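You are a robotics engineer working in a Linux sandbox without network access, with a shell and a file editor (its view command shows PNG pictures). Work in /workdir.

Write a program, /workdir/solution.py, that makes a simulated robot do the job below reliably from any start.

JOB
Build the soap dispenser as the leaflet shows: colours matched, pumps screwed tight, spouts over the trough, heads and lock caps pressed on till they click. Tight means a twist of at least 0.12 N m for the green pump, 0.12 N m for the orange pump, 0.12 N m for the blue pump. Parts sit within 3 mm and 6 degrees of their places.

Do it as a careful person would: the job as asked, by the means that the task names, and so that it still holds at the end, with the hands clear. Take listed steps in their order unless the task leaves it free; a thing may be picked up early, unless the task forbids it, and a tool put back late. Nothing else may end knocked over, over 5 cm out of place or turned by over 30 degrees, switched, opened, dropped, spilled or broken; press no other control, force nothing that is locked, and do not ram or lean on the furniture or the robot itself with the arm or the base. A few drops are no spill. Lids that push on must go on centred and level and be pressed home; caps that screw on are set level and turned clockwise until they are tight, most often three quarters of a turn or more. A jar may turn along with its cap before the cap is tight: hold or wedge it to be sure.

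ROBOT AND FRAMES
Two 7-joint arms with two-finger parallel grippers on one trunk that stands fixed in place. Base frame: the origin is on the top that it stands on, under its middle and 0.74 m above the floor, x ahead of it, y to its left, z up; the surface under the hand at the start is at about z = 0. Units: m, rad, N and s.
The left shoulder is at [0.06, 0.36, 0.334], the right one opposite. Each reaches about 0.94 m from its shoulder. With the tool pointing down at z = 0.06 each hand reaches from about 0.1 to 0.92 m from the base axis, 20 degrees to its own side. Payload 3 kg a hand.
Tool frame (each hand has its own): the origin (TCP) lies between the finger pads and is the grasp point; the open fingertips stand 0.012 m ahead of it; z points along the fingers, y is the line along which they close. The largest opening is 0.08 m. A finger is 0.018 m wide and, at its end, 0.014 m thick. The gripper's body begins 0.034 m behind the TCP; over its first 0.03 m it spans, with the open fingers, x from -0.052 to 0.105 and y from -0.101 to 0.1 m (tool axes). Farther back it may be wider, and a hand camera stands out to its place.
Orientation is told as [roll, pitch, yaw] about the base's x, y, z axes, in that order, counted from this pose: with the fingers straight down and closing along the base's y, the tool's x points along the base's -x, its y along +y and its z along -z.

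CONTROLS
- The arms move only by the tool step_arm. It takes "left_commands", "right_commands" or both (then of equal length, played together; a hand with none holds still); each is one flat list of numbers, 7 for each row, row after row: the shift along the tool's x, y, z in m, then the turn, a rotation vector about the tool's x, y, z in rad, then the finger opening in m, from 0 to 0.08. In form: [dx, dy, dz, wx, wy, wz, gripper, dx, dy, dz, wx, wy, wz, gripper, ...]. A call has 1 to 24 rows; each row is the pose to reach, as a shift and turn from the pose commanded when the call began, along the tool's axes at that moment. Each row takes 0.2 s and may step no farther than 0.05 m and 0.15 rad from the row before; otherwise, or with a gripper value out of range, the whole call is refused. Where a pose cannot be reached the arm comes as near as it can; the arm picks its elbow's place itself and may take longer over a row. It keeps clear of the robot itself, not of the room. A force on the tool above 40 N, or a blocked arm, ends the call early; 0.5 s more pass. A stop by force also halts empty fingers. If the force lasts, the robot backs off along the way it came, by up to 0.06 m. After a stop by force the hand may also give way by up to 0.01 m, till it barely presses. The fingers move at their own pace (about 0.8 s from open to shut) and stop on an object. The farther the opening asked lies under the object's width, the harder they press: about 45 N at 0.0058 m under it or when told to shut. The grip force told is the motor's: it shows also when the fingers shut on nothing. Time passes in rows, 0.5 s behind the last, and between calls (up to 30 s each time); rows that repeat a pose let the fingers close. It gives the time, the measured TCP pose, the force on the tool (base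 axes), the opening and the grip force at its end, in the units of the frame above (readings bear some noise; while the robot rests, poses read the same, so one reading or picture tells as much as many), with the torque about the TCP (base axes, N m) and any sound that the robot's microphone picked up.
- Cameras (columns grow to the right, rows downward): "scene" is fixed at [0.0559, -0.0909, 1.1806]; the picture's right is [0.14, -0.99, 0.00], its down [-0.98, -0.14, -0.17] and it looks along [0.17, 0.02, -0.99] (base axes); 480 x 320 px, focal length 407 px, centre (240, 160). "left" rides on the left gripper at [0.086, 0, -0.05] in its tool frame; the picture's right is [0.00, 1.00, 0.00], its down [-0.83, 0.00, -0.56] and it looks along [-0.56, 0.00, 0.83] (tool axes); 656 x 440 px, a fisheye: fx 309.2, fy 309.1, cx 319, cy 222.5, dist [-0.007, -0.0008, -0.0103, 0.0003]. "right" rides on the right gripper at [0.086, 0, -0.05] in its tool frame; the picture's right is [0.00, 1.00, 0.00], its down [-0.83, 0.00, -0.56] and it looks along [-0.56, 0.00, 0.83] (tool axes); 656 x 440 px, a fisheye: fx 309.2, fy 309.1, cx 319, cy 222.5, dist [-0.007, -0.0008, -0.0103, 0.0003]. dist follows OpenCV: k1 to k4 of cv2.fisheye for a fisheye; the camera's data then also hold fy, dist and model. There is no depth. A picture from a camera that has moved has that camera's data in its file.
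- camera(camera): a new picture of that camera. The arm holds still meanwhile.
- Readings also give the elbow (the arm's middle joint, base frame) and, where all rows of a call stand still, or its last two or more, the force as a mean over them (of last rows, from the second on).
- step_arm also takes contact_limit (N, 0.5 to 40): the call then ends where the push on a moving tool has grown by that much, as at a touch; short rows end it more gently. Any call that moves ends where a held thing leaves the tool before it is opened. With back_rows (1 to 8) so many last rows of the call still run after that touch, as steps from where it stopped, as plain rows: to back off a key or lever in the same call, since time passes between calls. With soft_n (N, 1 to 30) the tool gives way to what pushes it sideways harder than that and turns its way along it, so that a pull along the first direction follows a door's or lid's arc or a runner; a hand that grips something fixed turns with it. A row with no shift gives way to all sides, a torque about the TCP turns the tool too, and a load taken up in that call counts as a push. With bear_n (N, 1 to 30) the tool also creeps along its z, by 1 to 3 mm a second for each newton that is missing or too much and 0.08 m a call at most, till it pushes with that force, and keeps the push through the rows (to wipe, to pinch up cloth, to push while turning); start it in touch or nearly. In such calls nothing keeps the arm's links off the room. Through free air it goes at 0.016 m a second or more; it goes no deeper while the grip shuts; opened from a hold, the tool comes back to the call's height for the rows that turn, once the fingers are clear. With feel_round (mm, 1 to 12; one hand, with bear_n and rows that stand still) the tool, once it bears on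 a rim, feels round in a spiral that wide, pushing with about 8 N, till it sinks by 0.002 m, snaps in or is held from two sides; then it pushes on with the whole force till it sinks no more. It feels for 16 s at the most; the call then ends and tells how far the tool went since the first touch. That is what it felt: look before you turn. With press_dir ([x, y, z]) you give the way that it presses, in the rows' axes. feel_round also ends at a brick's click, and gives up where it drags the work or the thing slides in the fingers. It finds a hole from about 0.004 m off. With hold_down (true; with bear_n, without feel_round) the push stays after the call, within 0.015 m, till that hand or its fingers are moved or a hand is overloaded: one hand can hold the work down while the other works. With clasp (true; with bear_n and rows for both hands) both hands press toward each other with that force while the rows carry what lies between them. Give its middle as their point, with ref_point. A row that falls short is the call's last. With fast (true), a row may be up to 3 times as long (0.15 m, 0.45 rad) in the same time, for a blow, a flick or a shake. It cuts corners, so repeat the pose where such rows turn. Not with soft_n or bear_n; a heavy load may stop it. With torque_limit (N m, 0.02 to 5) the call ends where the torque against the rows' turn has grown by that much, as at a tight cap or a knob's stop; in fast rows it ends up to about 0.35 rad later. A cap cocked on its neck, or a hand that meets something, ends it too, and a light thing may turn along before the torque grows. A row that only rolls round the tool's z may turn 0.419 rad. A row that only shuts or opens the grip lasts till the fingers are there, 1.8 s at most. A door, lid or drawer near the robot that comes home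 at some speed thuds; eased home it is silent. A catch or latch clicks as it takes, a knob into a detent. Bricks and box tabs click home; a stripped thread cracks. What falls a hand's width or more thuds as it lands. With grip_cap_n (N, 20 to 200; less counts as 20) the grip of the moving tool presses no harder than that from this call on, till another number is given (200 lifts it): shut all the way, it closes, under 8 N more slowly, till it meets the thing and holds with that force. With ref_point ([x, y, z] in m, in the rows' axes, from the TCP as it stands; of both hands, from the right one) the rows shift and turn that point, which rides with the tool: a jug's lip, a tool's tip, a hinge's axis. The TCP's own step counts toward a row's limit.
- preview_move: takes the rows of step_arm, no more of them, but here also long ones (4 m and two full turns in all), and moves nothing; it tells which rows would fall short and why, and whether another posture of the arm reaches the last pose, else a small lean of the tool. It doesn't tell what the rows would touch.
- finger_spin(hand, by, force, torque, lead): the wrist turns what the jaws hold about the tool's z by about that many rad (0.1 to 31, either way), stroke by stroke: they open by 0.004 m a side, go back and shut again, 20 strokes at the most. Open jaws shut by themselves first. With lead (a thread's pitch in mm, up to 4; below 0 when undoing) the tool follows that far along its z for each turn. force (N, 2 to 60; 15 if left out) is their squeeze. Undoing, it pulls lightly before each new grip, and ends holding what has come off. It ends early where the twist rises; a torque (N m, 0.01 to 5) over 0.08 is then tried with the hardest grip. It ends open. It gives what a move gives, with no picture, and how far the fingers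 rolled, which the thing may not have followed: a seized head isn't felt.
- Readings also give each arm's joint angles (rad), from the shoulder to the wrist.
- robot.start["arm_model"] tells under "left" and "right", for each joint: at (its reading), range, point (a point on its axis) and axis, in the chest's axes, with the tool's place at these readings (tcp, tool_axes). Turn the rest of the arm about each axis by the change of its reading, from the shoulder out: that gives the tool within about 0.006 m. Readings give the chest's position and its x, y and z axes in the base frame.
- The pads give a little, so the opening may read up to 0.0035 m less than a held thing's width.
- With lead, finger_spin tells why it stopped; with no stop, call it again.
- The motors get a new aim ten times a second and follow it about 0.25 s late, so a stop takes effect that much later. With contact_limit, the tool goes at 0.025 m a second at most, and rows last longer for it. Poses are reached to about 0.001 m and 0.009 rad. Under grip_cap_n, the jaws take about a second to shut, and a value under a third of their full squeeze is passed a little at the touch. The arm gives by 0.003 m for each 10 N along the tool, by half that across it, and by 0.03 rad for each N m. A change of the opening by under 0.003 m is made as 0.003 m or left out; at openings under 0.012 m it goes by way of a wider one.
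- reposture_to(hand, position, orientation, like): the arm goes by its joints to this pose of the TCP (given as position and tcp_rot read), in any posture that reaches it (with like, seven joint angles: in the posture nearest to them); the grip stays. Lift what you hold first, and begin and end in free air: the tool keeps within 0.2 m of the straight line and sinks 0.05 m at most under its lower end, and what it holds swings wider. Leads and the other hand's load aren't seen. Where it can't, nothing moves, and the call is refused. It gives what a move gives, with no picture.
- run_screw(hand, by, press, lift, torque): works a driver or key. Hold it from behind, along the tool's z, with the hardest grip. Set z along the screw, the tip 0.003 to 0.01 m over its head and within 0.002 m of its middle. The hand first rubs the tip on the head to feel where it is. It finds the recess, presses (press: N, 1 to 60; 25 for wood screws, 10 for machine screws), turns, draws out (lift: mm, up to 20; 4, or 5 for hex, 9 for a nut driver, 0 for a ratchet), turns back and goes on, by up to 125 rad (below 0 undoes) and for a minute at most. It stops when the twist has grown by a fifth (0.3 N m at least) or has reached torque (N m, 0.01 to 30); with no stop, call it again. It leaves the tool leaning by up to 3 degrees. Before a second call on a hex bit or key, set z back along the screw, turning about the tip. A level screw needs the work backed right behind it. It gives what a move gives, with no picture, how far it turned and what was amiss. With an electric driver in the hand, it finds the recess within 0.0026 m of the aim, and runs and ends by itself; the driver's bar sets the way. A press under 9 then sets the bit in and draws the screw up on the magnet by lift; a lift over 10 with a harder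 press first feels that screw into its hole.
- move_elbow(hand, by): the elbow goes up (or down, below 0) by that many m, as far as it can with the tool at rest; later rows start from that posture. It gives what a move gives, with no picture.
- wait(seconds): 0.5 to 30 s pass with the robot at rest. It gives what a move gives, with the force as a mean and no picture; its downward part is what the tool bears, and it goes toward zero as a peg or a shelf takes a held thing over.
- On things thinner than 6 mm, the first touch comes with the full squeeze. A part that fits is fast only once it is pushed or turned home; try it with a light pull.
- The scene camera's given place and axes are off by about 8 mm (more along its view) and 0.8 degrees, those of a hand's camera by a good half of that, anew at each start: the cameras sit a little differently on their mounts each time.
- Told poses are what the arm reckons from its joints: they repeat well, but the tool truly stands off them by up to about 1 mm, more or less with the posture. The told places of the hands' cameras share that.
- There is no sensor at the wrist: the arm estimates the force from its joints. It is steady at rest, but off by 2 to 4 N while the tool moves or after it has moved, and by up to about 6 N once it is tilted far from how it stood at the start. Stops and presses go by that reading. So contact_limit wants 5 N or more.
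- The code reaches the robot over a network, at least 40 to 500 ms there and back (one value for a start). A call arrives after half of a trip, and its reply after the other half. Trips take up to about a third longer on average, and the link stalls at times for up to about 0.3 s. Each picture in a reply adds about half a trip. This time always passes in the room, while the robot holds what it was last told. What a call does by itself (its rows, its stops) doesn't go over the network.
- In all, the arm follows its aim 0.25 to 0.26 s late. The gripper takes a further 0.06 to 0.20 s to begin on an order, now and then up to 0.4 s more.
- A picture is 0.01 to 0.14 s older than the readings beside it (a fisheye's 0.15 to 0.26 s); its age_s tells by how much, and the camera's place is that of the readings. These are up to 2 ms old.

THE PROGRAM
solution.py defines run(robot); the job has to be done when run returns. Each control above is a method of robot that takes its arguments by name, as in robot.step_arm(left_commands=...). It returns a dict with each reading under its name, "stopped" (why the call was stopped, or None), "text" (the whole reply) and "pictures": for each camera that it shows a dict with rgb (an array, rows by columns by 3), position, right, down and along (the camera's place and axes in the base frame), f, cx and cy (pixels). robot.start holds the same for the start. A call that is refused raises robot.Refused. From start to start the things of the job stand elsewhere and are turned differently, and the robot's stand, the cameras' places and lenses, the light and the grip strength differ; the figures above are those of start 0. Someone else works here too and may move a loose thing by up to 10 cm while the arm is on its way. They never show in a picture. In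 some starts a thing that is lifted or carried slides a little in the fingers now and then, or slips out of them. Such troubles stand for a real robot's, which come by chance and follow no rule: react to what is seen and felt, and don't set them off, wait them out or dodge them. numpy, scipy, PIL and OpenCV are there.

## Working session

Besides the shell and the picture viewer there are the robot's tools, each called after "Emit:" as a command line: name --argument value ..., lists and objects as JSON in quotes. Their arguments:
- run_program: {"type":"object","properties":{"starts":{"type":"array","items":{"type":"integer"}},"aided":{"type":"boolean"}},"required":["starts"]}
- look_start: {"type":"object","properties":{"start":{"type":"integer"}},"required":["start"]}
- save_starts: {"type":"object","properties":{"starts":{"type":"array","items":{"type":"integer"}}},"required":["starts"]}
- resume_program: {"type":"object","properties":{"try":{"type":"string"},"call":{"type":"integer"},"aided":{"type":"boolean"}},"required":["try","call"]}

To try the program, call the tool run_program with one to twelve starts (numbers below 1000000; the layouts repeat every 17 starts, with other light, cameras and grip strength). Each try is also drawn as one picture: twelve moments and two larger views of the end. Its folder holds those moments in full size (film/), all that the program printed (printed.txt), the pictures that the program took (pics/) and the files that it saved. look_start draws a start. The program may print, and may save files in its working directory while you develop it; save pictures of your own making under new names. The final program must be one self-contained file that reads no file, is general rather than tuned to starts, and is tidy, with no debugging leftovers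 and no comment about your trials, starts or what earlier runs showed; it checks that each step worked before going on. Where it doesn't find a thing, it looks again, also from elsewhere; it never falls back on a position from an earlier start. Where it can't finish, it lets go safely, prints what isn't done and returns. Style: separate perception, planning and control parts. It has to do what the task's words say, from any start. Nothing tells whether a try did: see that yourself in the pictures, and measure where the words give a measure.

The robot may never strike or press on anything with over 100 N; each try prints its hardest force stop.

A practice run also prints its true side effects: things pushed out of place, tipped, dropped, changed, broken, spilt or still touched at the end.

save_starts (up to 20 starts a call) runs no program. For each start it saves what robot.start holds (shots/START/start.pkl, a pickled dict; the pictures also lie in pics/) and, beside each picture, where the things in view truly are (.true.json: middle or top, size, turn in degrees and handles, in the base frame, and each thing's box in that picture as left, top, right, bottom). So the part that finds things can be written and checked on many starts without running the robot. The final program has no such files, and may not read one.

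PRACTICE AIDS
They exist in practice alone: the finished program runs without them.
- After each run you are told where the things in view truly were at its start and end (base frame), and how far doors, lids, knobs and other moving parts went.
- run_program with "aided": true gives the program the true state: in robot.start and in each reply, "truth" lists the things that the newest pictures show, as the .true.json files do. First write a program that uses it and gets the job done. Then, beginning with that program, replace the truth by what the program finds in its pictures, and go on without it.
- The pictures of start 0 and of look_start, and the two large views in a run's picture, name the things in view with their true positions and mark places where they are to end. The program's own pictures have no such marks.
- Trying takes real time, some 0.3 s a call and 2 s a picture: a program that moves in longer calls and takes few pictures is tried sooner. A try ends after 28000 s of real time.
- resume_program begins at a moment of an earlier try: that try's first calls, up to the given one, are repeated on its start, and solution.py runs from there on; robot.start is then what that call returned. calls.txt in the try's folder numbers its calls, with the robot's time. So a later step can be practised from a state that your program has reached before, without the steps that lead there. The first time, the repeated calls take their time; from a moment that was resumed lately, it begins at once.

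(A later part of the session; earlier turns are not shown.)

```bash
cd /workdir && sed -n 291,516p src/g_plan.py
```

```text
    """A grip near the given one. A rough one may also be askew and off centre."""
    spare = min(abs(grip.drag) + 0.003, (WIDEST - grip.width - 0.008) / 2)
    rise, shift, tilt, yaw, drag = RANDOM.uniform(-1, 1, 5) * (0.002, 0.004, 0.11, 0.13 * rough, 0.005 * rough)
    tool = turn @ planar(yaw=yaw) @ raised(grip.tool, rise) @ pose((shift, 0, 0), (0, tilt, 0))
    return Grip(tool, grip.width, max(grip.cost, ROUGH * rough), np.clip(grip.drag + drag, -spare, spare))


def odd_grips(spaces, part, place, rough):
    """For a cramped place: the roomiest of many grips that lie between the usual ones."""
    feet = arm_balls({hand: PARK for hand in HANDS})[np.tile(BALL_LINKS == 0, 2)]
    space, fitting, rated = spaces[HANDS[0]], [], []
    for usual in part.kind.grips if rough else part.kind.fine_grips:
        odd = [varied(usual, turn, rough) for turn in part.kind.symmetries * (240 // part.kind.turns)]
        tools = np.array([place @ grip.tool @ planar(y=grip.drag) for grip in odd])
        rooms = np.minimum.reduce([(PALM.at(tools).gaps_to_points(feet[:, :3]).min(-1) - feet[:, 3]).min(-1) - SELF_GAP,
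                                   space.gap(PALM, tools) - PALM_GAP, 4 * (space.gap(fingers(usual.open), tools) - FINGER_GAP)])
        fitting += [(rooms[index], odd[index], tools[index]) for index in np.flatnonzero(rooms > 0)[:40]]
    for index, space in itertools.product(RANDOM.permutation(len(fitting))[:400], spaces.values()):
        room, grip, tool = fitting[index]
        postures = space.arm.postures(tool, 40)
        postures = postures[space.arm.slack(postures) > JOINT_SLACK]
        if len(postures):
            rated.append((min(room, space.arm_gap(space.arm.frames(postures), PALM).max()), grip))
    return list(dict.fromkeys(grip for room, grip in sorted(rated, key=lambda option: -option[0]) if room > 0))[:30]


def leaving(space, part, place, grip, held, rise):
    """The best visit that leaves the part at the place, or a little over it where the fingers need the room."""
    for short in sorted({0, part.kind.fall}):
        leave = visit(space, part, alike(part, raised(place, short)), held, grip.open, max(rise - short, 0.004))
        if leave:
            return replace(leave, place=raised(leave.place, -short), short=short)
    return None


class Seating:
    """The ways to carry a part to its seat in one grip, among the given things."""

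    def __init__(self, world, part, things):
        self.part, self.goal, self.spaces = part, world.goal(part), spaces_among(world, things)
        self.leave = functools.cache(self._leave)

    def _leave(self, hand, grip):
        return leaving(self.spaces[hand], self.part, self.goal, grip, inverse(grip.tool), self.part.kind.entry)

    def _reached_with(self, grips):
        return any((hand, grip) not in self.part.failed and self.leave(hand, grip) for grip in grips for hand in HANDS)

    def grips(self):
        """The grips worth trying: the usual ones, or odd ones where those do not reach the seat; none if it is shut off."""
        grips = self.part.kind.fine_grips
        if not self._reached_with(grips):
            grips = odd_grips(self.spaces, self.part, raised(self.goal, self.part.kind.fall), False)
        return sorted(grips, key=lambda grip: grip.cost) if self._reached_with(grips) else []

    def cheapest(self, start):
        """The cheapest way from start, or None."""
        best = None
        for grip, hand in itertools.product(self.grips, HANDS):
            if best and grip.cost + 0.2 > best.cost:
                break
            take = self.leave(hand, grip) and taking(self.spaces[hand], self.part, start, grip)
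            way = take and Transfer(self.part, hand, grip, take, self.leave(hand, grip), True)
            if way and (not best or way.cost < best.cost):
                best = way
        return best


def easiest_takes(world, part, things, count, grips=None):
    ways = itertools.islice(takes(spaces_among(world, things), part, part.pose, grips or part.kind.grips), count)
    return sorted(ways, key=lambda way: way.cost)


def ease(world, part, things):
    return min([way.cost for way in easiest_takes(world, part, things, 2)], default=np.inf)


def at_its_turn(world, part):
    """The other things as they will stand once all parts before this one are seated."""
    earlier = world.parts[:world.parts.index(part)]
    return [replace(other, pose=world.goal(other)) for other in earlier] + world.besides(part, *earlier)


def free_spots(world, part, hand):
    """Places on the table for the part, far from everything else and handy for the hand; the best first."""
    low, high = np.maximum(world.table[0] + 0.15, (0.14, -0.75)), np.minimum(world.table[1] - 0.15, (0.62, 0.75))
    yaws = np.arange(0, 2 * math.pi / part.kind.turns, math.pi / 4)
    spots = np.array([planar(x, y, 0, yaw) for x in np.arange(low[0], high[0], 0.04)
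                      for y in np.arange(low[1], high[1], 0.04) for yaw in yaws])
    column = part.kind.shape.outline.grown(np.array([0, 0, 0.1]))
    others = Boxes.joined([ROBOT_FEET] + [thing.hull for thing in world.besides(part)])
    room = column.at(spots).gaps_to(others, 0.12)[:, 0]
    reach = np.linalg.norm(spots[:, :2, 3] - ARMS[hand].base[:2, 3], axis=1)
    onward = np.linalg.norm(spots[:, :2, 3] - world.stand.pose[:2, 3], axis=1)
    costs = 4 * np.maximum(np.abs(reach - 0.45) - 0.12, 0) + onward - 12 * room
    chosen = []
    for index in np.argsort(costs):
        if room[index] > 0.03 and all(distance(spots[index], spot) + 0.1 * angle_between(spots[index], spot) > 0.07 for spot in chosen):
            chosen.append(spots[index])
            yield spots[index]
            if len(chosen) == 12:
                return


def spot_visit(space, world, seating, grip, held, limit=np.inf):
    """A visit to a free spot from which the part can be seated for less than the limit, or None.

    A plate that cannot be stood up in this grip is laid flat, so that another grip can.
    """
    part = seating.part
    spots = list(free_spots(world, part, space.arm.hand))
    turns = [np.eye(4)] + [planar(yaw=yaw) @ FLAT for yaw in (0, math.pi) if part.kind is PLATE]
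    for turn, spot in itertools.product(turns, spots):
        leave = leaving(space, part, spot @ turn, grip, held, 0)
        if leave and leave.cost < 2.5:
            onward = seating.cheapest(leave.place)
            if (onward.cost < limit if onward else np.isinf(limit) and can_stand_up(seating, leave.place)):
                return leave
    return None


def can_stand_up(seating, place):
    return tilt_of(place) > 1 and any(way.take.cost < 2 for way in takes(seating.spaces, seating.part, place, RIGHTING))


def relay(world, part, limit=np.inf, grips=None):
    """A way to bring the part out into the open, or None."""
    others, seating = world.besides(part), Seating(world, part, at_its_turn(world, part))
    for way in easiest_takes(world, part, others, 12, grips)[:4] if part.kind is not PUMP and seating.grips else ():
        way.leave = spot_visit(Space(world, way.hand, others), world, seating, way.grip, inverse(way.grip.tool), limit)
        if way.leave:
            return way
    return None


def hemmed_in(world, part):
    """A way to bring a part out into the open that none of the usual grips can take, or None."""
    odd = odd_grips(spaces_among(world, world.besides(part)), part, part.pose, True)
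    return relay(world, part, grips=odd) if odd else None


def near(thing, other, reach):
    return thing.kind.shape.outline.at(thing.pose).gaps_to(other.kind.shape.outline.at(other.pose), reach)[0] < reach


def next_transfer(world, part):
    """The next carry on the way to seating the part, or None.

    A later part that the growing dispenser would shut in is fetched out first. A part that cannot go to its seat
    in one grip is set down in the open. If no hand can get at it or at its seat, a neighbour is.
    """
    loose = [other for other in world.parts if other is not part and other.loose]
    for other in loose:
        if near(other, world.stand, 0.12):
            later = ease(world, other, at_its_turn(world, other))
            now = ease(world, other, world.besides(other)) if later > 2 else later
            way = hemmed_in(world, other) if np.isinf(now) else later > now + 1.5 and relay(world, other)
            if way:
                return way
    seating = Seating(world, part, world.besides(part))
    way = seating.cheapest(part.pose)
    if way and way.cost < way.take.cost + ROUGH:
        return way
    way = relay(world, part, way.cost - way.take.cost - 1 if way else np.inf) or way
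    cramped = part if seating.grips else replace(part, pose=seating.goal)
    neighbours = sorted((other for other in loose if near(other, cramped, 0.1)), key=lambda other: distance(other.pose, cramped.pose))
    return way or next(filter(None, (relay(world, other) for other in neighbours)), None) or hemmed_in(world, part)


def placing(world, hand, load, seats):
    """Where a load goes: to its seat if that is wanted and can be done, or else to a free spot, or back."""
    space, part, grip, held = Space(world, hand, world.things), load.part, load.grip, load.held
    seat = seats and not grip.rough and leaving(space, part, world.goal(part), grip, held, part.kind.entry)
    leave = (seat or spot_visit(space, world, Seating(world, part, at_its_turn(world, part)), grip, held)
             or leaving(space, part, load.origin, grip, held, part.kind.lift))
    return Transfer(part, hand, grip, None, leave, bool(seat))


@dataclass
class Stance:
    """How a hand works straight down on a seated part: the tool's poses from there upward, and its sweep to each side."""
    hand: str
    tools: list
    posture: np.ndarray
    sweep: float


def stance(world, part, height, opening, sweeps):
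    """The easiest stance with the tool that high over the part's seat, or None."""
    best, boxes = (np.inf, None), hand_boxes(opening)
    for hand, space in spaces_among(world, world.besides(part)).items():
        for sweep, yaw in itertools.product(sweeps, np.radians(np.arange(0, 360, 30))):
            tool = world.goal(part) @ planar(z=height, yaw=yaw) @ TOOL_DOWN
            tools = [tool @ planar(yaw=sweep), tool @ planar(yaw=-sweep), tool @ planar(z=-0.06)]
            course = space.lets_work(densely(tools), opening) and space.course(tools, boxes)
            cost = course and course[0] + 2 * (sweeps[0] - sweep) - 100 * space.gap(fingers(opening), densely(tools), 0.008).min()
            if course and cost < best[0]:
                best = cost, Stance(hand, [tool, tools[-1]], course[1][-1], sweep)
    return best[1]


def sight(point, away, yaw, pitch, mount):
    """The tool's pose at which its camera looks at the point from that far."""
    tool = planar(yaw=yaw) @ pose(turn=(0, pitch, 0)) @ TOOL_DOWN
    return shifted(tool, point - apply(tool @ mount, (0, 0, away)))


def vantages(world, hands, point, distances, count):
    """Hands and postures that show the point from as many different sides as possible, in a handy order."""
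    options = []
    for hand in hands:
        space, boxes, mount = Space(world, hand.name, world.things, CLUTTER + 0.015), hand.boxes, hand.camera.mount
        for yaw, pitch in itertools.product(np.radians(np.arange(-135, 181, 45) + RANDOM.uniform(-15, 15)), (0, DOWNWARD)):
            for away in distances:
                tool = sight(point, away, yaw, pitch, mount)
                course = space.gap(boxes, [tool])[0] >= TRAVEL_GAP and space.course([tool], boxes)
                if course:
                    options.append((course[0] + 3 * away, hand.name, course[1][-1], tool @ mount))
                    break
    chosen = []
    while options and len(chosen) < count:
        novelty = [min([angle_between(eye, other[3]) + 4 * distance(eye, other[3]) for other in chosen], default=0) - cost
                   for cost, _, _, eye in options]
        chosen.append(options.pop(np.argmax(novelty)))
    return [(hand, posture) for _, hand, posture, _ in sorted(chosen, key=lambda option: (option[1], option[2][6]))]
```

```bash
cd /workdir && cat src/h_control.py src/i_scout.py
```

```text
# ======================================================================================
# Control: one hand's moves, grip and camera
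# ======================================================================================

SWING = np.array([0.9] * 6 + [2.0])     # longest move of each joint in one call
TOUCH = 8                               # force that counts as a touch


class Trouble(Exception):
    """A step did not go as planned."""


class Blocked(Trouble):
    """The hand does not get to where it was meant to go."""


def floats(values):
    return [float(value) for value in np.ravel(values)]


class Hand:
    """Drives one arm and keeps its latest readings."""

    def __init__(self, robot, world, name):
        self.robot, self.world, self.name = robot, world, name
        self.arm = ARMS[name]
        self.camera = None
        self.load = None
        self.way_out = []       # poses that lead from the place of work into free air
        self.clicked = False
        self._read(robot.start)
        self.aim = self.pose
        self.opening = min(WIDEST, self.width)

    def _read(self, reply):
        def reading(key):
            return reply[f"{self.name}_{key}"]

        self.pose = pose(reading("position"), Rotation.from_euler("xyz", reading("tcp_rot")).as_rotvec()) @ TOOL_DOWN
        self.force, self.torque = np.array(reading("contact_force")), np.array(reading("torque"))
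        self.width = reading("gripper_width")
        self.world.postures[self.name] = self.arm.from_readings(np.array(reading("joint angles")))
        self.stopped = reply.get("stopped") or "out of reach" * ("out of reach" in reply.get("text", ""))
        self.clicked |= any(sound in (reply.get("heard") or "") for sound in ("snap", "click"))
        if self.stopped:
            self.aim = self.pose
        if self.load:
            self._mind_load()

    def _mind_load(self):
        part = self.load.part
        part.pose = self.pose @ self.load.held
        if "left the tool" in self.stopped or not self.spans(self.load.grip.width):
            part.pose = raised(part.pose, -part.hull.bounds()[0][:, 2].min())
            part.in_hand, part.askew, self.load = False, True, None
            raise Trouble(f"the {part} has slipped out of the fingers")

    @property
    def posture(self):
        return self.world.postures[self.name]

    @property
    def boxes(self):
        return hand_boxes(self.width, self.load.part, self.load.held) if self.load else hand_boxes(self.width)

    def play(self, tools, **options):
        """Runs the tool through the poses, one row each. Tells whether it got to the end."""
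        for first in range(0, len(tools), 24):
            steps = [inverse(self.aim) @ tool for tool in tools[first:first + 24]]
            rows = [[*step[:3, 3], *turn_of(step), self.opening] for step in steps]
            reply = self.robot.step_arm(**{f"{self.name}_commands": floats(rows)}, **options)
            self.aim = self.aim @ pose(steps[-1][:3, 3], turn_of(steps[-1]))
            self._read(reply)
            if self.stopped:
                return False
        return True

    def move(self, *tools, step=0.025, **options):
        return self.play(densely([self.aim, *tools], step, 0.12)[1:], **options)

    def open_to(self, opening):
        if opening != self.opening:
            self.opening = opening
            self.play([self.aim])

    def creep(self, *tools):
        """Moves on till the first touch. Tells whether there was none."""
        return self.move(*tools, step=0.008, contact_limit=TOUCH)

    def steer(self, tool, points):
        """Goes to the pose, and makes up for sticking joints till the points, which ride with the tool, are in line."""
        self.move(tool)
        for _ in range(3):
            if np.linalg.norm((apply(self.pose, points) - apply(tool, points))[:, :2], axis=1).max() < 0.5 * MM:
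                break
            self.move(*between(self.aim, tool @ inverse(self.pose) @ self.aim, [0.6]))

    def bear(self, force, **options):
        """Pushes straight down for a second."""
        self.play([self.aim] * 5, bear_n=force, press_dir=floats(-self.aim[2, :3]), **options)
        self.aim = self.pose

    def retreat(self):
        """Goes on along the way out, if it is still on it, and opens empty fingers. Tells whether it got to the end."""
        free = self.move(*[tool for tool in self.way_out if tool[2, 3] > self.pose[2, 3] + MM])
        self.way_out = []
        if free and not self.load:
            self.open_to(WIDEST)
        return free

    def spans(self, width):
        """Whether the shut fingers have something of that width between them."""
        return max(0.3 * width, width - 6 * MM) < self.width < width + 3 * MM

    def close_on(self, part, grip):
        """Shuts the fingers, which centre and square the part between them. Tells whether they hold it."""
        self.open_to(0)
        if self.spans(grip.width):
            meant = inverse(grip.tool)
            off = (inverse(self.pose) @ part.pose - meant)[:3, 3] * (1, 0, 1)
            self.load = Load(part, grip, shifted(meant, off * (np.linalg.norm(off) < 3 * MM)), part.pose)
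            part.in_hand, part.on, part.askew, self.clicked = True, None, False, False
        return part.in_hand

    def let_go(self):
        load, self.load = self.load, None
        load.part.in_hand = False
        self.open_to(load.grip.open)

    def swing(self, posture, split=True):
        """A straight move of the joints. One that is refused is tried in halves, and then as a move of the tool."""
        tool = self.arm.tool(posture)
        angles = Rotation.from_matrix((tool @ TOOL_DOWN)[:3, :3]).as_euler("xyz")
        try:
            reply = self.robot.reposture_to(hand=self.name, position=floats(tool[:3, 3]), orientation=floats(angles),
                                            like=floats(self.arm.to_readings(posture)))
        except self.robot.Refused:
            if split:
                self.swing((self.posture + posture) / 2, False)
                self.swing(posture, False)
            else:
                self.move(*self.arm.tool(np.linspace(self.posture, posture, 6)[1:]))
        else:
            self.aim = tool
            self._read(reply)
        if self.stopped:
            raise Blocked(f"the {self.name} arm was stopped on its way: {self.stopped}")

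    def route(self, posture):
        """A path round everything that is known, and over the clutter if there is one; or None."""
        spaces = (Space(self.world, self.name, self.world.things, above, self.world.postures[OTHER[self.name]]) for above in (CLUTTER, 0))
        return next(filter(None, (space.path(posture, self.boxes) for space in spaces)), None)

    def travel(self, posture):
        self.retreat()
        path = self.route(posture)
        if not path and self.pose[2, 3] < 0.3 and self.creep(raised(self.aim, 0.05)):
            path = self.route(posture)
        if not path:
            raise Blocked(f"the {self.name} arm finds no free path")
        for goal in path:
            count = math.ceil(np.abs((goal - self.posture) / SWING).max())
            for stop in np.linspace(self.posture, goal, count + 1)[1:]:
                self.swing(stop)

    def look(self):
        self._read(self.robot.wait(seconds=0.5))
        picture = self.robot.camera(camera=self.name)["pictures"][self.name]
        if self.camera is None:
            axes = Rotation.from_matrix(np.c_[picture["right"], picture["down"], picture["along"]])
            self.camera = Camera(inverse(self.pose) @ pose(picture["position"], axes.as_rotvec()), np.zeros(2))
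        load = self.load and self.load.part.kind.shape.hull.at(self.load.held)
        return View(picture, self.pose, self.width, self.camera, arm_balls(self.world.postures), load)


class Crew:
    """Both hands. Only one of them is away from its parking posture at a time."""

    def __init__(self, robot, world):
        self.hands = {name: Hand(robot, world, name) for name in HANDS}

    def __iter__(self):
        return iter(self.hands.values())

    @property
    def loaded(self):
        return next((hand for hand in self if hand.load), None)

    def park(self, names=HANDS):
        for name in names:
            if np.abs(self.hands[name].posture - PARK).max() > 0.05:
                self.hands[name].travel(PARK)

    def bring(self, name, posture):
        self.park([OTHER[name]])
        self.hands[name].travel(posture)
        return self.hands[name]
# ======================================================================================
# The job: getting to know the room and the things
# ======================================================================================

# Grids of points over which the table is searched, one after another: their x, and their y from the stand's.
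SWEEPS = (((0.13, 0.42), (-0.39, -0.13, 0.13, 0.39)), ((0.02, 0.28, 0.55), (-0.52, -0.26, 0, 0.26, 0.52)),
          ((0.15, 0.4), (-0.65, -0.2, 0.2, 0.65)))


class Scout:
    """Takes the pictures that tell where the room and the things are."""

    def __init__(self, world, crew):
        self.world, self.crew = world, crew

    def views_from(self, stations):
        views = []
        for name, posture in stations:
            try:
                views.append(self.crew.bring(name, posture).look())
            except Blocked as trouble:
                print(f"a view is left out: {trouble}")
        return views

    def views_of(self, point, distances, count, hands=None):
        return self.views_from(vantages(self.world, hands or self.crew, point, distances, count))

    def overview(self):
        return self.views_from([(name, posture) for name in HANDS for posture in (PEER, PARK)])

    def learn_room(self):
        """Raises the hands and finds the table, the walls and the leaflet from above."""
        world = self.world
        ahead, left = np.max([hand.pose[:2, 3] for hand in self.crew], 0) + 0.13
        world.room = Boxes.joined([blanket(0.28, beyond=0.42), walls(max(0.75, ahead), max(0.5, left))])
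        for hand in self.crew:
            hand.move(raised(hand.aim, 0.1))
        self.crew.park()
        views = self.overview()
        for hand in self.crew:
            hand.camera.table_tint = table_tint([view for view in views if view.camera is hand.camera])
        world.table = Survey(views).table()
        world.leaflet.pose = find_leaflet(world, views)
        if world.leaflet.pose is not None:
            world.room = walls(*world.table[1])
        return views

    def calibrate(self, views):
        """Learns how each camera truly sits on its hand, from views all round the stand."""
        world = self.world
        for hand in self.crew:
            for _ in range(3):
                matches = survey_of(world, views).matches(world.stand, np.eye(4), 1)
                if matches:
                    place = matches[0][1]
                    around = self.views_of(place[:3, 3] + (0, 0, 0.02), (0.27, 0.35), 8, [hand])
                    trials = [calibrate(world.stand, place @ planar(yaw=twin), around, [world.leaflet])
                              for twin in STAND.twins if around]
                    found, mount = max(trials, key=lambda trial: trial[0].support, default=(Fit(place, 0, 0), None))
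                    if found.support > 0.65:
                        hand.camera.mount = mount
                        break
                views = self.overview()
            else:
                print(f"the {hand.name} camera stays as it was told")

    def survey(self):
        """Finds everything anew. Looks closer at what has fallen or is in doubt, and elsewhere for what is missing."""
        world, views = self.world, [hand.look() for hand in self.crew] + self.overview()
        if world.stand.pose is None:
            world.stand.pose = getattr(survey_of(world, views).find(world.stand), "pose", None)
        middle = np.mean(world.table, 0)[1] if world.stand.pose is None else world.stand.pose[1, 3]
        unsure = [part for part in world.parts if part.askew]
        for tries, (xs, ys) in enumerate(SWEEPS):
            sought = {thing: thing.pose for thing in unsure if thing.pose is not None}
            if not tries or len(sought) < len(unsure):
                views += self.sweep(xs, middle + np.array(ys))
            for thing, place in sought.items():
                thing.askew |= tries > 1 and thing in world.parts
                views += self.views_of(place[:3, 3], (0.22, 0.28, 0.35), 4 if thing.askew else 2)
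            doubtful = locate(world, views)
            strayed = [thing for thing, place in sought.items() if thing.askew and distance(thing.pose, place) > 0.05]
            unsure = doubtful + [thing for thing in strayed if thing not in doubtful]
            if not unsure:
                break

    def seek_stand(self, hand):
        """Looks for the stand round its last known place. Tells whether it was found."""
        views = self.views_of(self.world.stand.pose[:3, 3], (0.3, 0.38), 3, [hand])
        return bool(views) and relocate_stand(self.world, views)

    def sweep(self, xs, ys):
        stations = [station for x in xs for y in ys for station in vantages(self.world, self.crew, (x, y, 0), (0.35,), 1)]
        return self.views_from(sorted(stations, key=lambda station: (station[0], station[1][0])))
```

```bash
cd /workdir && cat src/j_job.py; cat dev/hook.py
```

```text
# ======================================================================================
# The job: building the dispenser
# ======================================================================================

ATTEMPTS = 9
GOES_ON = {PUMP: BOTTLE, HEAD: PUMP}
LEAD = 0.0032 / (2 * math.pi)       # of a pump's thread, for each radian
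TIGHT = 0.4                         # well over the twist that is asked, since its reading is coarse


def corrected(tools, first):
    """The poses, moved together so that they begin at first."""
    return [first @ inverse(tools[0]) @ tool for tool in tools]


def far_apart(a, b):
    return distance(a, b) > 8 * MM or angle_between(a, b) > 0.15


def screwed(tool, turn):
    return tool @ planar(z=LEAD * turn, yaw=turn)


class Builder:
    """Carries out the steps of the leaflet and checks each of them."""

    def __init__(self, robot):
        self.robot, self.world = robot, World()
        self.crew = Crew(robot, self.world)
        self.scout = Scout(self.world, self.crew)

    def build(self):
        self.scout.calibrate(self.scout.learn_room())
        self.scout.survey()
        for part in self.world.parts:
            for attempt in range(ATTEMPTS):
                try:
                    if attempt:
                        self.recover(afresh=attempt % 3 == 0)
                    self.install(part)
                    break
                except Trouble as trouble:
                    print(f"{part}: {trouble}")
            else:
                return

    def install(self, part):
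        for _ in range(8):
            if not part.seated:
                self.carry(part)
        if not part.seated:
            raise Trouble("it does not get to its seat")
        if not part.done:
            self.screw(part) if part.kind is PUMP else self.tap_home(part)

    def recover(self, afresh):
        """Gets the hands clear and finds out what has changed. To begin afresh, a load is set down first."""
        for hand in self.crew:
            hand.retreat()
        hand = self.crew.loaded
        if hand and self.scout.seek_stand(hand):
            if not afresh:
                return
            part, grip = hand.load.part, hand.load.grip
            self.set_down()
            part.failed.add((hand.name, grip))
        self.scout.survey()

    def set_down(self):
        for _ in range(3):
            hand = self.crew.loaded
            if hand:
                self.put(placing(self.world, hand.name, hand.load, False))

    def carry(self, part):
        """One carry that brings the part nearer to its seat."""
        world, hand = self.world, self.crew.loaded
        if world.stand.pose is None or part.pose is None:
            raise Trouble("it is nowhere to be seen")
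        if hand:
            self.put(placing(world, hand.name, hand.load, hand.load.part is part))
            return
        way = next_transfer(world, part)
        if not way:
            part.failed.clear()
            raise Trouble("no hand can get at it")
        try:
            taken = self.take(way)
        except Blocked:
            way.part.failed.add((way.hand, way.grip))
            raise
        if taken:
            self.put(way)

    def take(self, way):
        """Picks the part up. Tells whether it did: one that is not quite where it was thought to be needs a new plan."""
        world, part, believed = self.world, way.part, way.part.pose
        hand = self.crew.bring(way.hand, way.take.posture)
        views = [hand.look()]
        if part.on:
            sighted(world, part.on, views)
        if not sighted(world, part, views):
            raise Trouble(f"the {part} is not where it was")
        if far_apart(part.pose, believed):
            return False
        hand.open_to(way.grip.open)
        hand.way_out = [part.pose @ inverse(believed) @ tool for tool in way.take.tools]
        if not hand.creep(*hand.way_out[-1:1:-1]):
            raise Blocked("something is in the way")
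        if not examine(world, part, views + [hand.look()]):
            raise Trouble(f"the {part} is not where it was")
        if far_apart(part.pose, believed):
            return False
        tools = hand.way_out = [part.pose @ inverse(believed) @ tool for tool in way.take.tools]
        to_table = fingers(way.grip.open).at(tools[0]).bounds()[0][:, 2].min() < 1.5 * MM
        if not hand.creep(tools[1], raised(tools[0], -2 * MM * to_table)) and distance(hand.pose, tools[0]) > 2.5 * MM:
            raise Blocked("something is in the way")
        if not hand.close_on(part, way.grip):
            hand.open_to(way.grip.open)
            raise Blocked("the fingers missed it")
        if not hand.retreat():
            hand.let_go()
            hand.way_out, part.askew = tools, True
            raise Blocked(f"the {part} does not come free")
        return True

    def aim(self, hand, way, closely):
        """Looks at the part in the fingers and at its seat. Gives the part's place and the tool's pose for it."""
        world, part, place, view = self.world, way.part, way.leave.place, hand.look()
        hand.load.held = fit_in_hand(world, part, hand.load.held, view).pose
        if way.seats:
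            if not (confirm(world, world.stand, [view], 1) if closely else
                    sighted(world, world.stand, [self.look_past_bar(hand) if part.kind is BAR else view])):
                raise Trouble("the stand is not where it was")
            place = world.goal(part, place)
            if closely and part.kind in GOES_ON:
                below = world.part(GOES_ON[part.kind], part.colour)
                confirm(world, below, [view], 0.7)
                place[:2, 3] = below.pose[:2, 3]
        return place, place @ inverse(hand.load.held)

    def look_past_bar(self, hand):
        """The bar in the hand hides the stand, unless the hand steps aside."""
        space, here = Space(self.world, hand.name, self.world.things), hand.aim
        for side in (0.06, -0.06, 0):
            aside = shifted(here, side * self.world.stand.pose[:3, 1])
            if space.gap(hand.boxes, [aside])[0] > 0.01 and space.course([here, aside], hand.boxes, hand.posture[None]):
                break
        hand.move(aside)
        return hand.look()

    def put(self, way):
        """Brings the part in the hand to its place and lets go of it, unless that needs a new plan."""
        world, part, kind, leave = self.world, way.part, way.part.kind, way.leave
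        if not leave:
            raise Trouble(f"there is no room to set the {part} down")
        hand = self.crew.bring(way.hand, leave.posture)
        place, tool = self.aim(hand, way, closely=False)
        if far_apart(raised(tool, leave.short), leave.tools[0]):
            return
        hand.way_out = corrected(leave.tools, raised(tool, leave.short))
        above = min(kind.entry, 0.021) + 0.004 if way.seats else leave.short + 0.008
        if not hand.creep(*hand.way_out[-1:0:-1], raised(tool, above)):
            above = hand.pose[2, 3] - tool[2, 3] + 0.004
            if above > kind.entry + 0.016 or not hand.move(raised(tool, above)):
                raise Trouble("something is in the way")
        place, tool = self.aim(hand, way, closely=True)
        low, high = kind.shape.outline.bounds()
        hand.steer(raised(tool, above), apply(hand.load.held, [(low[0, 0], 0, 0), (high[0, 0], 0, 0)]))
        hand.move(raised(hand.aim, (leave.short or -0.005) - above), step=0.004, contact_limit=TOUCH)
        if way.seats:
            self.seat(hand, leave.short)
        hand.way_out = corrected(leave.tools, hand.aim)
        hand.let_go()
        part.pose, part.on = place, world.stand if way.seats else None
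        part.failed.clear()
        self.check(hand, part)

    def seat(self, hand, short):
        """Feels the part into its seat if it has touched down on a rim, and presses it home if it clicks in."""
        part = hand.load.part

        def height():
            return part.pose[2, 3] - part.seat[2, 3] - part.kind.proud - short

        rim = min(part.kind.entry - part.kind.proud - short, 0.012)
        for _ in range(3):
            before = height()
            if before < min(0.003, rim / 3):
                break
            hand.bear(10, feel_round=4)
            if height() > before - 1.5 * MM:
                break
        if height() > 0.6 * rim:
            raise Trouble("it does not go into its seat")
        if short and height() < -MM:
            hand.move(raised(hand.aim, -height()))
        if part.kind in (CAP, HEAD):
            for force in (15, 22, 30, 30):
                if not hand.clicked:
                    hand.bear(force)
            part.fast = hand.clicked

    def check(self, hand, part):
        """Leaves a part that was just let go, and on the way makes sure that it has stayed where it was put."""
        hand.move(*hand.way_out[1:3])
        view = hand.look()
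        hand.retreat()
        if not (part.fast or fit_in_seat(self.world, part, view) if part.seated else sighted(self.world, part, [view])):
            part.on, part.askew = None, True
            raise Trouble(f"the {part} did not stay as it was put")

    def work_on(self, part, height, opening, sweeps):
        """Brings a hand over a seated part. Gives the hand, the tool's pose for its work, and its sweep."""
        world, believed = self.world, self.world.stand.pose
        plan = stance(world, part, height, opening, sweeps)
        if not plan:
            raise Trouble("no hand can get at it")
        hand = self.crew.bring(plan.hand, plan.posture)
        view = hand.look()
        if not sighted(world, world.stand, [view]) or far_apart(world.stand.pose, believed):
            raise Trouble("the stand is not where it was")
        found = fit_in_seat(world, part, view)
        if not found:
            part.on, part.askew = None, True
            raise Trouble("it is not on its seat")
        tool = world.stand.pose @ inverse(believed) @ plan.tools[0]
        tool[:2, 3] = found.pose[:2, 3]
        hand.open_to(opening)
        hand.way_out = corrected(plan.tools, tool)
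        return hand, tool, plan.sweep

    def tap_home(self, part):
        """Presses a cap or a head home with the shut fingertips, harder than a push with a set force can."""
        top = part.kind.shape.outline.bounds()[1][0, 2]
        hand, tool, _ = self.work_on(part, top + FINGER_AHEAD, 0, [0])
        hand.clicked = False
        hand.creep(raised(tool, -0.003))
        for depth in (0.007, 0.01, 0.013):
            if not hand.clicked:
                hand.move(raised(hand.pose, -depth), step=0.002)
        part.fast = hand.clicked or hand.pose[2, 3] < tool[2, 3] + part.kind.proud / 2
        hand.retreat()
        if not part.fast:
            raise Trouble("it does not click home")

    def screw(self, pump):
        """Turns the pump clockwise, stroke by stroke, till the twist is high and stays so."""
        opening = 0.042
        hand, tool, sweep = self.work_on(pump, 0.019, opening, [0.9, 0.6, 0.35])
        start, turned, slack, tight = screwed(tool, -sweep), 0.0, [], False
        hand.move(raised(start, 0.04))
        try:
            while not tight:
                if turned > 25:
                    raise Trouble("it turns without getting tight")
                if not (hand.move(start) if turned else hand.creep(start)):
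                    raise Trouble("something is in the way")
                hand.open_to(0)
                if not hand.spans(pump.kind.grips[0].width):
                    raise Trouble("the fingers missed it")
                tight = self.stroke(hand, 2 * sweep, slack)
                turned += angle_between(start, hand.pose)
                hand.open_to(opening)
        finally:
            hand.open_to(opening)
            hand.way_out = [raised(hand.aim, 0.06)]
        hand.retreat()
        found = turned < 3 * math.pi and fit_in_seat(self.world, pump, hand.look())
        if found and found.pose[2, 3] > pump.seat[2, 3] + pump.kind.proud / 2:
            raise Trouble("it binds before it is down")
        pump.fast = True

    @staticmethod
    def stroke(hand, turn, slack):
        """Turns what the hand grips; where it resists, in small steps. Tells whether it is tight.

        The readings of the twist that were taken without a load are gathered in slack.
        """
        start, twists = hand.aim, []
        slack.append(hand.torque[2])
        if hand.move(screwed(start, turn), torque_limit=0.2):
            slack.append(hand.torque[2])
        while len(twists) < 7 and angle_between(start, hand.aim) < turn - 0.05:
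            hand.play([screwed(hand.aim, 0.07)] * 2)
            twists.append(hand.torque[2] - np.mean(slack))
            if max(sum(twists[-count:]) / math.sqrt(count) for count in (1, 2, 3)) > TIGHT:
                return True
        return False

    def finish(self):
        """Leaves nothing in the hands, takes them out of the way and tells what is not done."""
        for step in (self.set_down, self.crew.park):
            try:
                step()
            except (Trouble, self.robot.Refused) as trouble:
                print(trouble)
        missing = [str(part) for part in self.world.parts if not part.done]
        print("not done: " + ", ".join(missing) if missing else "the dispenser is built")


def run(robot):
    builder = Builder(robot)
    try:
        builder.build()
    except (Trouble, robot.Refused) as trouble:
        print(trouble)
    builder.finish()
import pickle,time
np.set_printoptions(precision=3,suppress=True,linewidth=170)
_LOG=open('log.txt','w'); CLK=[0]
def log(*a): print(*a,file=_LOG,flush=True)
_print=print
def print(*a,**k):
    _print(*a,**k)
    if 'file' not in k: log('!!',*a)
def show(T): return '['+' '.join(f'{x:.1f}' for x in T[:3,3]*1000)+'|'+' '.join(f'{x:.1f}' for x in np.degrees(turn_of(T)))+']'
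_vi=View.__init__
def _vi2(s,picture,*a): _vi(s,picture,*a); s.pic={k:picture[k] for k in('rgb','f','fy','cx','cy','dist')}; s.opening=a[1]
View.__init__=_vi2
_lk=Hand.look; NV=[0]
def _lk2(s):
    v=_lk(s); v.side=s.name; NV[0]+=1; v.n=NV[0]; w=s.world
    v.load=s.load and (w.parts.index(s.load.part),s.load.held)
    if w.stand.pose is not None: pickle.dump(dict(vdict(v),world=wdict(w)),open(f'v{v.n}.pkl','wb'))
    return v
Hand.look=_lk2
def vdict(v): return dict(pic=v.pic,tool=v.tool,mount=v.camera.mount,tint=v.camera.table_tint,balls=v.balls,hand=v.side,opening=v.opening,load=v.load,n=v.n)
def wdict(w): return dict(table=w.table,things=[(t.pose,None if t.on is None else w.fixtures.index(t.on)) for t in w.fixtures+w.parts],in_hand=[k for k,p in enumerate(w.parts) if p.in_hand],askew=[k for k,p in enumerate(w.parts) if p.askew])
_loc=locate; NL=[0]; QUIET=[0]
def locate(w,views):
    QUIET[0]=1; before=wdict(w); d=_loc(w,views); NL[0]+=1; QUIET[0]=0
    pickle.dump(dict(views=[vdict(v) for v in views],before=before,after=wdict(w)),open(f'locate{NL[0]}.pkl','wb'))
    moved=[f'{t}{show(t.pose)}' for t,(P,_) in zip(w.fixtures+w.parts,before['things']) if P is not None and t.pose is not None and distance(P,t.pose)>0.006]
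    log('locate',NL[0],len(views),'doubt',[str(t) for t in d],'moved',moved); return d
_cal=calibrate
def calibrate(t,g,V,sc):
    QUIET[0]=1; f,M=_cal(t,g,V,sc); QUIET[0]=0
    if f.support>0.5: log('cal',len(V),round(f.support,2),show(inverse(V[0].camera.mount)@M))
    return f,M
_fit=fit
def fit(thing,guess,views,play,*a,**k):
    f=_fit(thing,guess,views,play,*a,**k)
    if not QUIET[0] and NL[0]: log(f'     fit v{views[-1].n} {thing} {play[0]*1000:.1f}',show(inverse(guess)@f.pose),f'{f.support:.2f}/{f.count}')
    return f
_rd=Hand._read
def _rd2(s,r):
    CLK[0]=r.get('clock')
    try: _rd(s,r)
    finally:
        if s.stopped or r.get('heard'): log(f'     t={CLK[0]} z={s.pose[2,3]*1000:.1f} F={s.force} Tz={s.torque[2]:.2f} w={s.width}',r.get('heard') or '',s.stopped[:150])
Hand._read=_rd2
def _trace(cls,name,before,after=None):
    f=getattr(cls,name)
    def g(s,*a,**k):
        if before: log(before(s,*a,**k))
        r=f(s,*a,**k)
        if after: log(after(s,r,*a,**k))
        return r
    setattr(cls,name,g)
_trace(Builder,'take',lambda s,w:f"== t={CLK[0]} cpu={time.process_time():.0f} take {w.part} {w.hand} grip#{w.part.kind.grips.index(w.grip) if w.grip in w.part.kind.grips else -1} {w.grip.cost:.1f}+{w.take.cost:.1f}+{w.leave.cost:.1f} {'' if w.seats else 'RELAY '+show(w.leave.place)}",lambda s,r,w:f'   took {r} w={s.crew.hands[w.hand].width}')
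def _rel(s,h): p=h.load.part; return show(inverse(s.world.goal(p,p.pose))@p.pose)
_trace(Builder,'seat',lambda s,h,short:f'   touch {_rel(s,h)} short={short}',lambda s,r,h,short:f'   seated {_rel(s,h)} fast={h.load.part.fast}')
_trace(Builder,'recover',lambda s,afresh:f'== t={CLK[0]} recover {afresh}',lambda s,r,afresh:f'   recovered t={CLK[0]} cpu={time.process_time():.0f}')
_trace(Scout,'seek_stand',None,lambda s,r,h:f'   seek {r} {show(s.world.stand.pose)}{tline(s.world.stand)}')
_trace(Builder,'screw',lambda s,p:f'== t={CLK[0]} screw {p}',lambda s,r,p:f'   screwed t={CLK[0]}')
_trace(Builder,'tap_home',lambda s,p:f'== t={CLK[0]} tap {p}')
_trace(Hand,'steer',None,lambda s,r,t,P:f'   miss {((apply(s.pose,P)-apply(t,P))[:,:2]*1000).round(1).tolist()}')

# ---- truth logging (aided tries only)
KN={'dispenser stand':STAND,'square bottle':BOTTLE,'name plate':PLATE,'lock bar':BAR,'drip trough':TROUGH,'pump':PUMP,'pump head':HEAD,'lock cap':CAP}
MID={STAND:(0,0,.0535),BOTTLE:(0,0,.051),PLATE:(0,0,.016),BAR:(0,0,.003),TROUGH:(0,0,.0085),PUMP:(0,0,-.0146),HEAD:(0,-.0205,.01),CAP:(0,0,.0097)}
TRUTH=[None]; SEEN={}
def truth_of(th):
    best=None
    for t in TRUTH[0] or []:
        n=t['name']; col=n.split()[0] if n.split()[0] in COLOURS else ''
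        if KN.get(n[len(col):].strip()) is th.kind and col==th.colour:
            e=np.array(t['centre'])-apply(th.pose,MID[th.kind])
            if best is None or np.linalg.norm(e)<np.linalg.norm(best[0]): best=(e,t)
    return best
def tline(th):
    b=truth_of(th)
    if not b: return ''
    e,t=b; return f" T{(e@th.pose[:3,:3]*1000).round(1).tolist()} yaw{np.degrees(wrap(np.radians(t['yaw'])-yaw_of(th.pose),2*math.pi/th.kind.turns)) if th.kind.turns!=ROUND else 0:.1f} tilt{t['tilt']}/{np.degrees(tilt_of(th.pose)):.0f}"
class Spy:
    def __init__(s,r): s._r=r
    def __getattr__(s,k): return getattr(s._r,k)
    def camera(s,**k):
        r=s._r.camera(**k); TRUTH[0]=r.get('truth')
        for t in TRUTH[0] or []:
            old=SEEN.get(t['name']); c=np.array(t['centre']); SEEN[t['name']]=(c,t['yaw'],t['tilt'])
            held=any(p.in_hand and t['name'].startswith(p.colour) and KN.get(t['name'][len(p.colour):].strip()) is p.kind for p in W[0].parts)
            if held: SEEN[t['name']]=None
            elif old and t['name']!='lock cap' and (np.linalg.norm(c-old[0])>0.0035 or abs(t['tilt']-old[2])>4): log(f"   ** v{NV[0]+1} {t['name']} {old[0]} -> {c} yaw {old[1]}->{t['yaw']} tilt {t['tilt']}")
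        return r
W=[None]
_bi=Builder.__init__
def _bi2(s,robot): _bi(s,Spy(robot)); W[0]=s.world
Builder.__init__=_bi2
_fih=fit_in_hand
def fit_in_hand(world,part,held,view):
    f=_fih(world,part,held,view); log(f'   hand v{view.n} before{tline(replace(part,pose=view.tool@held))} after{tline(replace(part,pose=view.tool@f.pose))} d={show(inverse(held)@f.pose)}'); return f
_vd=vdict
def vdict(v): return dict(_vd(v),truth=TRUTH[0])
_cf=confirm
def confirm(world,thing,views,shift):
    r=_cf(world,thing,views,shift)
    if shift<=1 and thing.kind in MID: log(f'       {thing} {r}{tline(thing)}')
    return r
_pl=Hand.play
def _pl2(s,tools,**o):
    t0=s.torque[2]; r=_pl(s,tools,**o)
    if len(tools)==2 and tools[0] is tools[1]: log(f'     test Tz {t0:.2f} -> {s.torque[2]:.2f} lag {angle_between(s.pose,tools[0]):.3f} z={s.pose[2,3]*1000:.1f}')
    if 'torque_limit' in o: log(f'     stroke {r} Tz {t0:.2f} -> {s.torque[2]:.2f} Fz {s.force[2]} z={s.pose[2,3]*1000:.1f} w={s.width}')
    return r
Hand.play=_pl2
_fis=fit_in_seat
def fit_in_seat(world,part,view):
    got=[]; global fit; f0=fit
    def fit(*a,**k): got.append(f0(*a,**k)); return got[-1]
    try: r=_fis(world,part,view)
    finally: fit=f0
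    log(f'   inseat v{view.n} {part} {bool(r)} {show(inverse(part.pose)@got[0].pose)} {got[0].support:.2f}/{got[0].count}{tline(part)}'); return r
_ff=find_fallen
def find_fallen(world,survey,part):
    f=_ff(world,survey,part); log(f'   fallen {part} {show(f.pose)} {f.support:.2f}/{f.count} askew={part.askew}{tline(replace(part,pose=f.pose))}'); return f
def _rp(s,**k):
    try: return s._r.reposture_to(**k)
    except s._r.Refused as e:
        log('   REFUSED',k['hand'],'from',W[0].postures[k['hand']].round(3).tolist(),'to',ARMS[k['hand']].from_readings(np.array(k['like'])).round(3).tolist(),'other',W[0].postures[OTHER[k['hand']]].round(2).tolist(),e); raise
Spy.reposture_to=_rp
```

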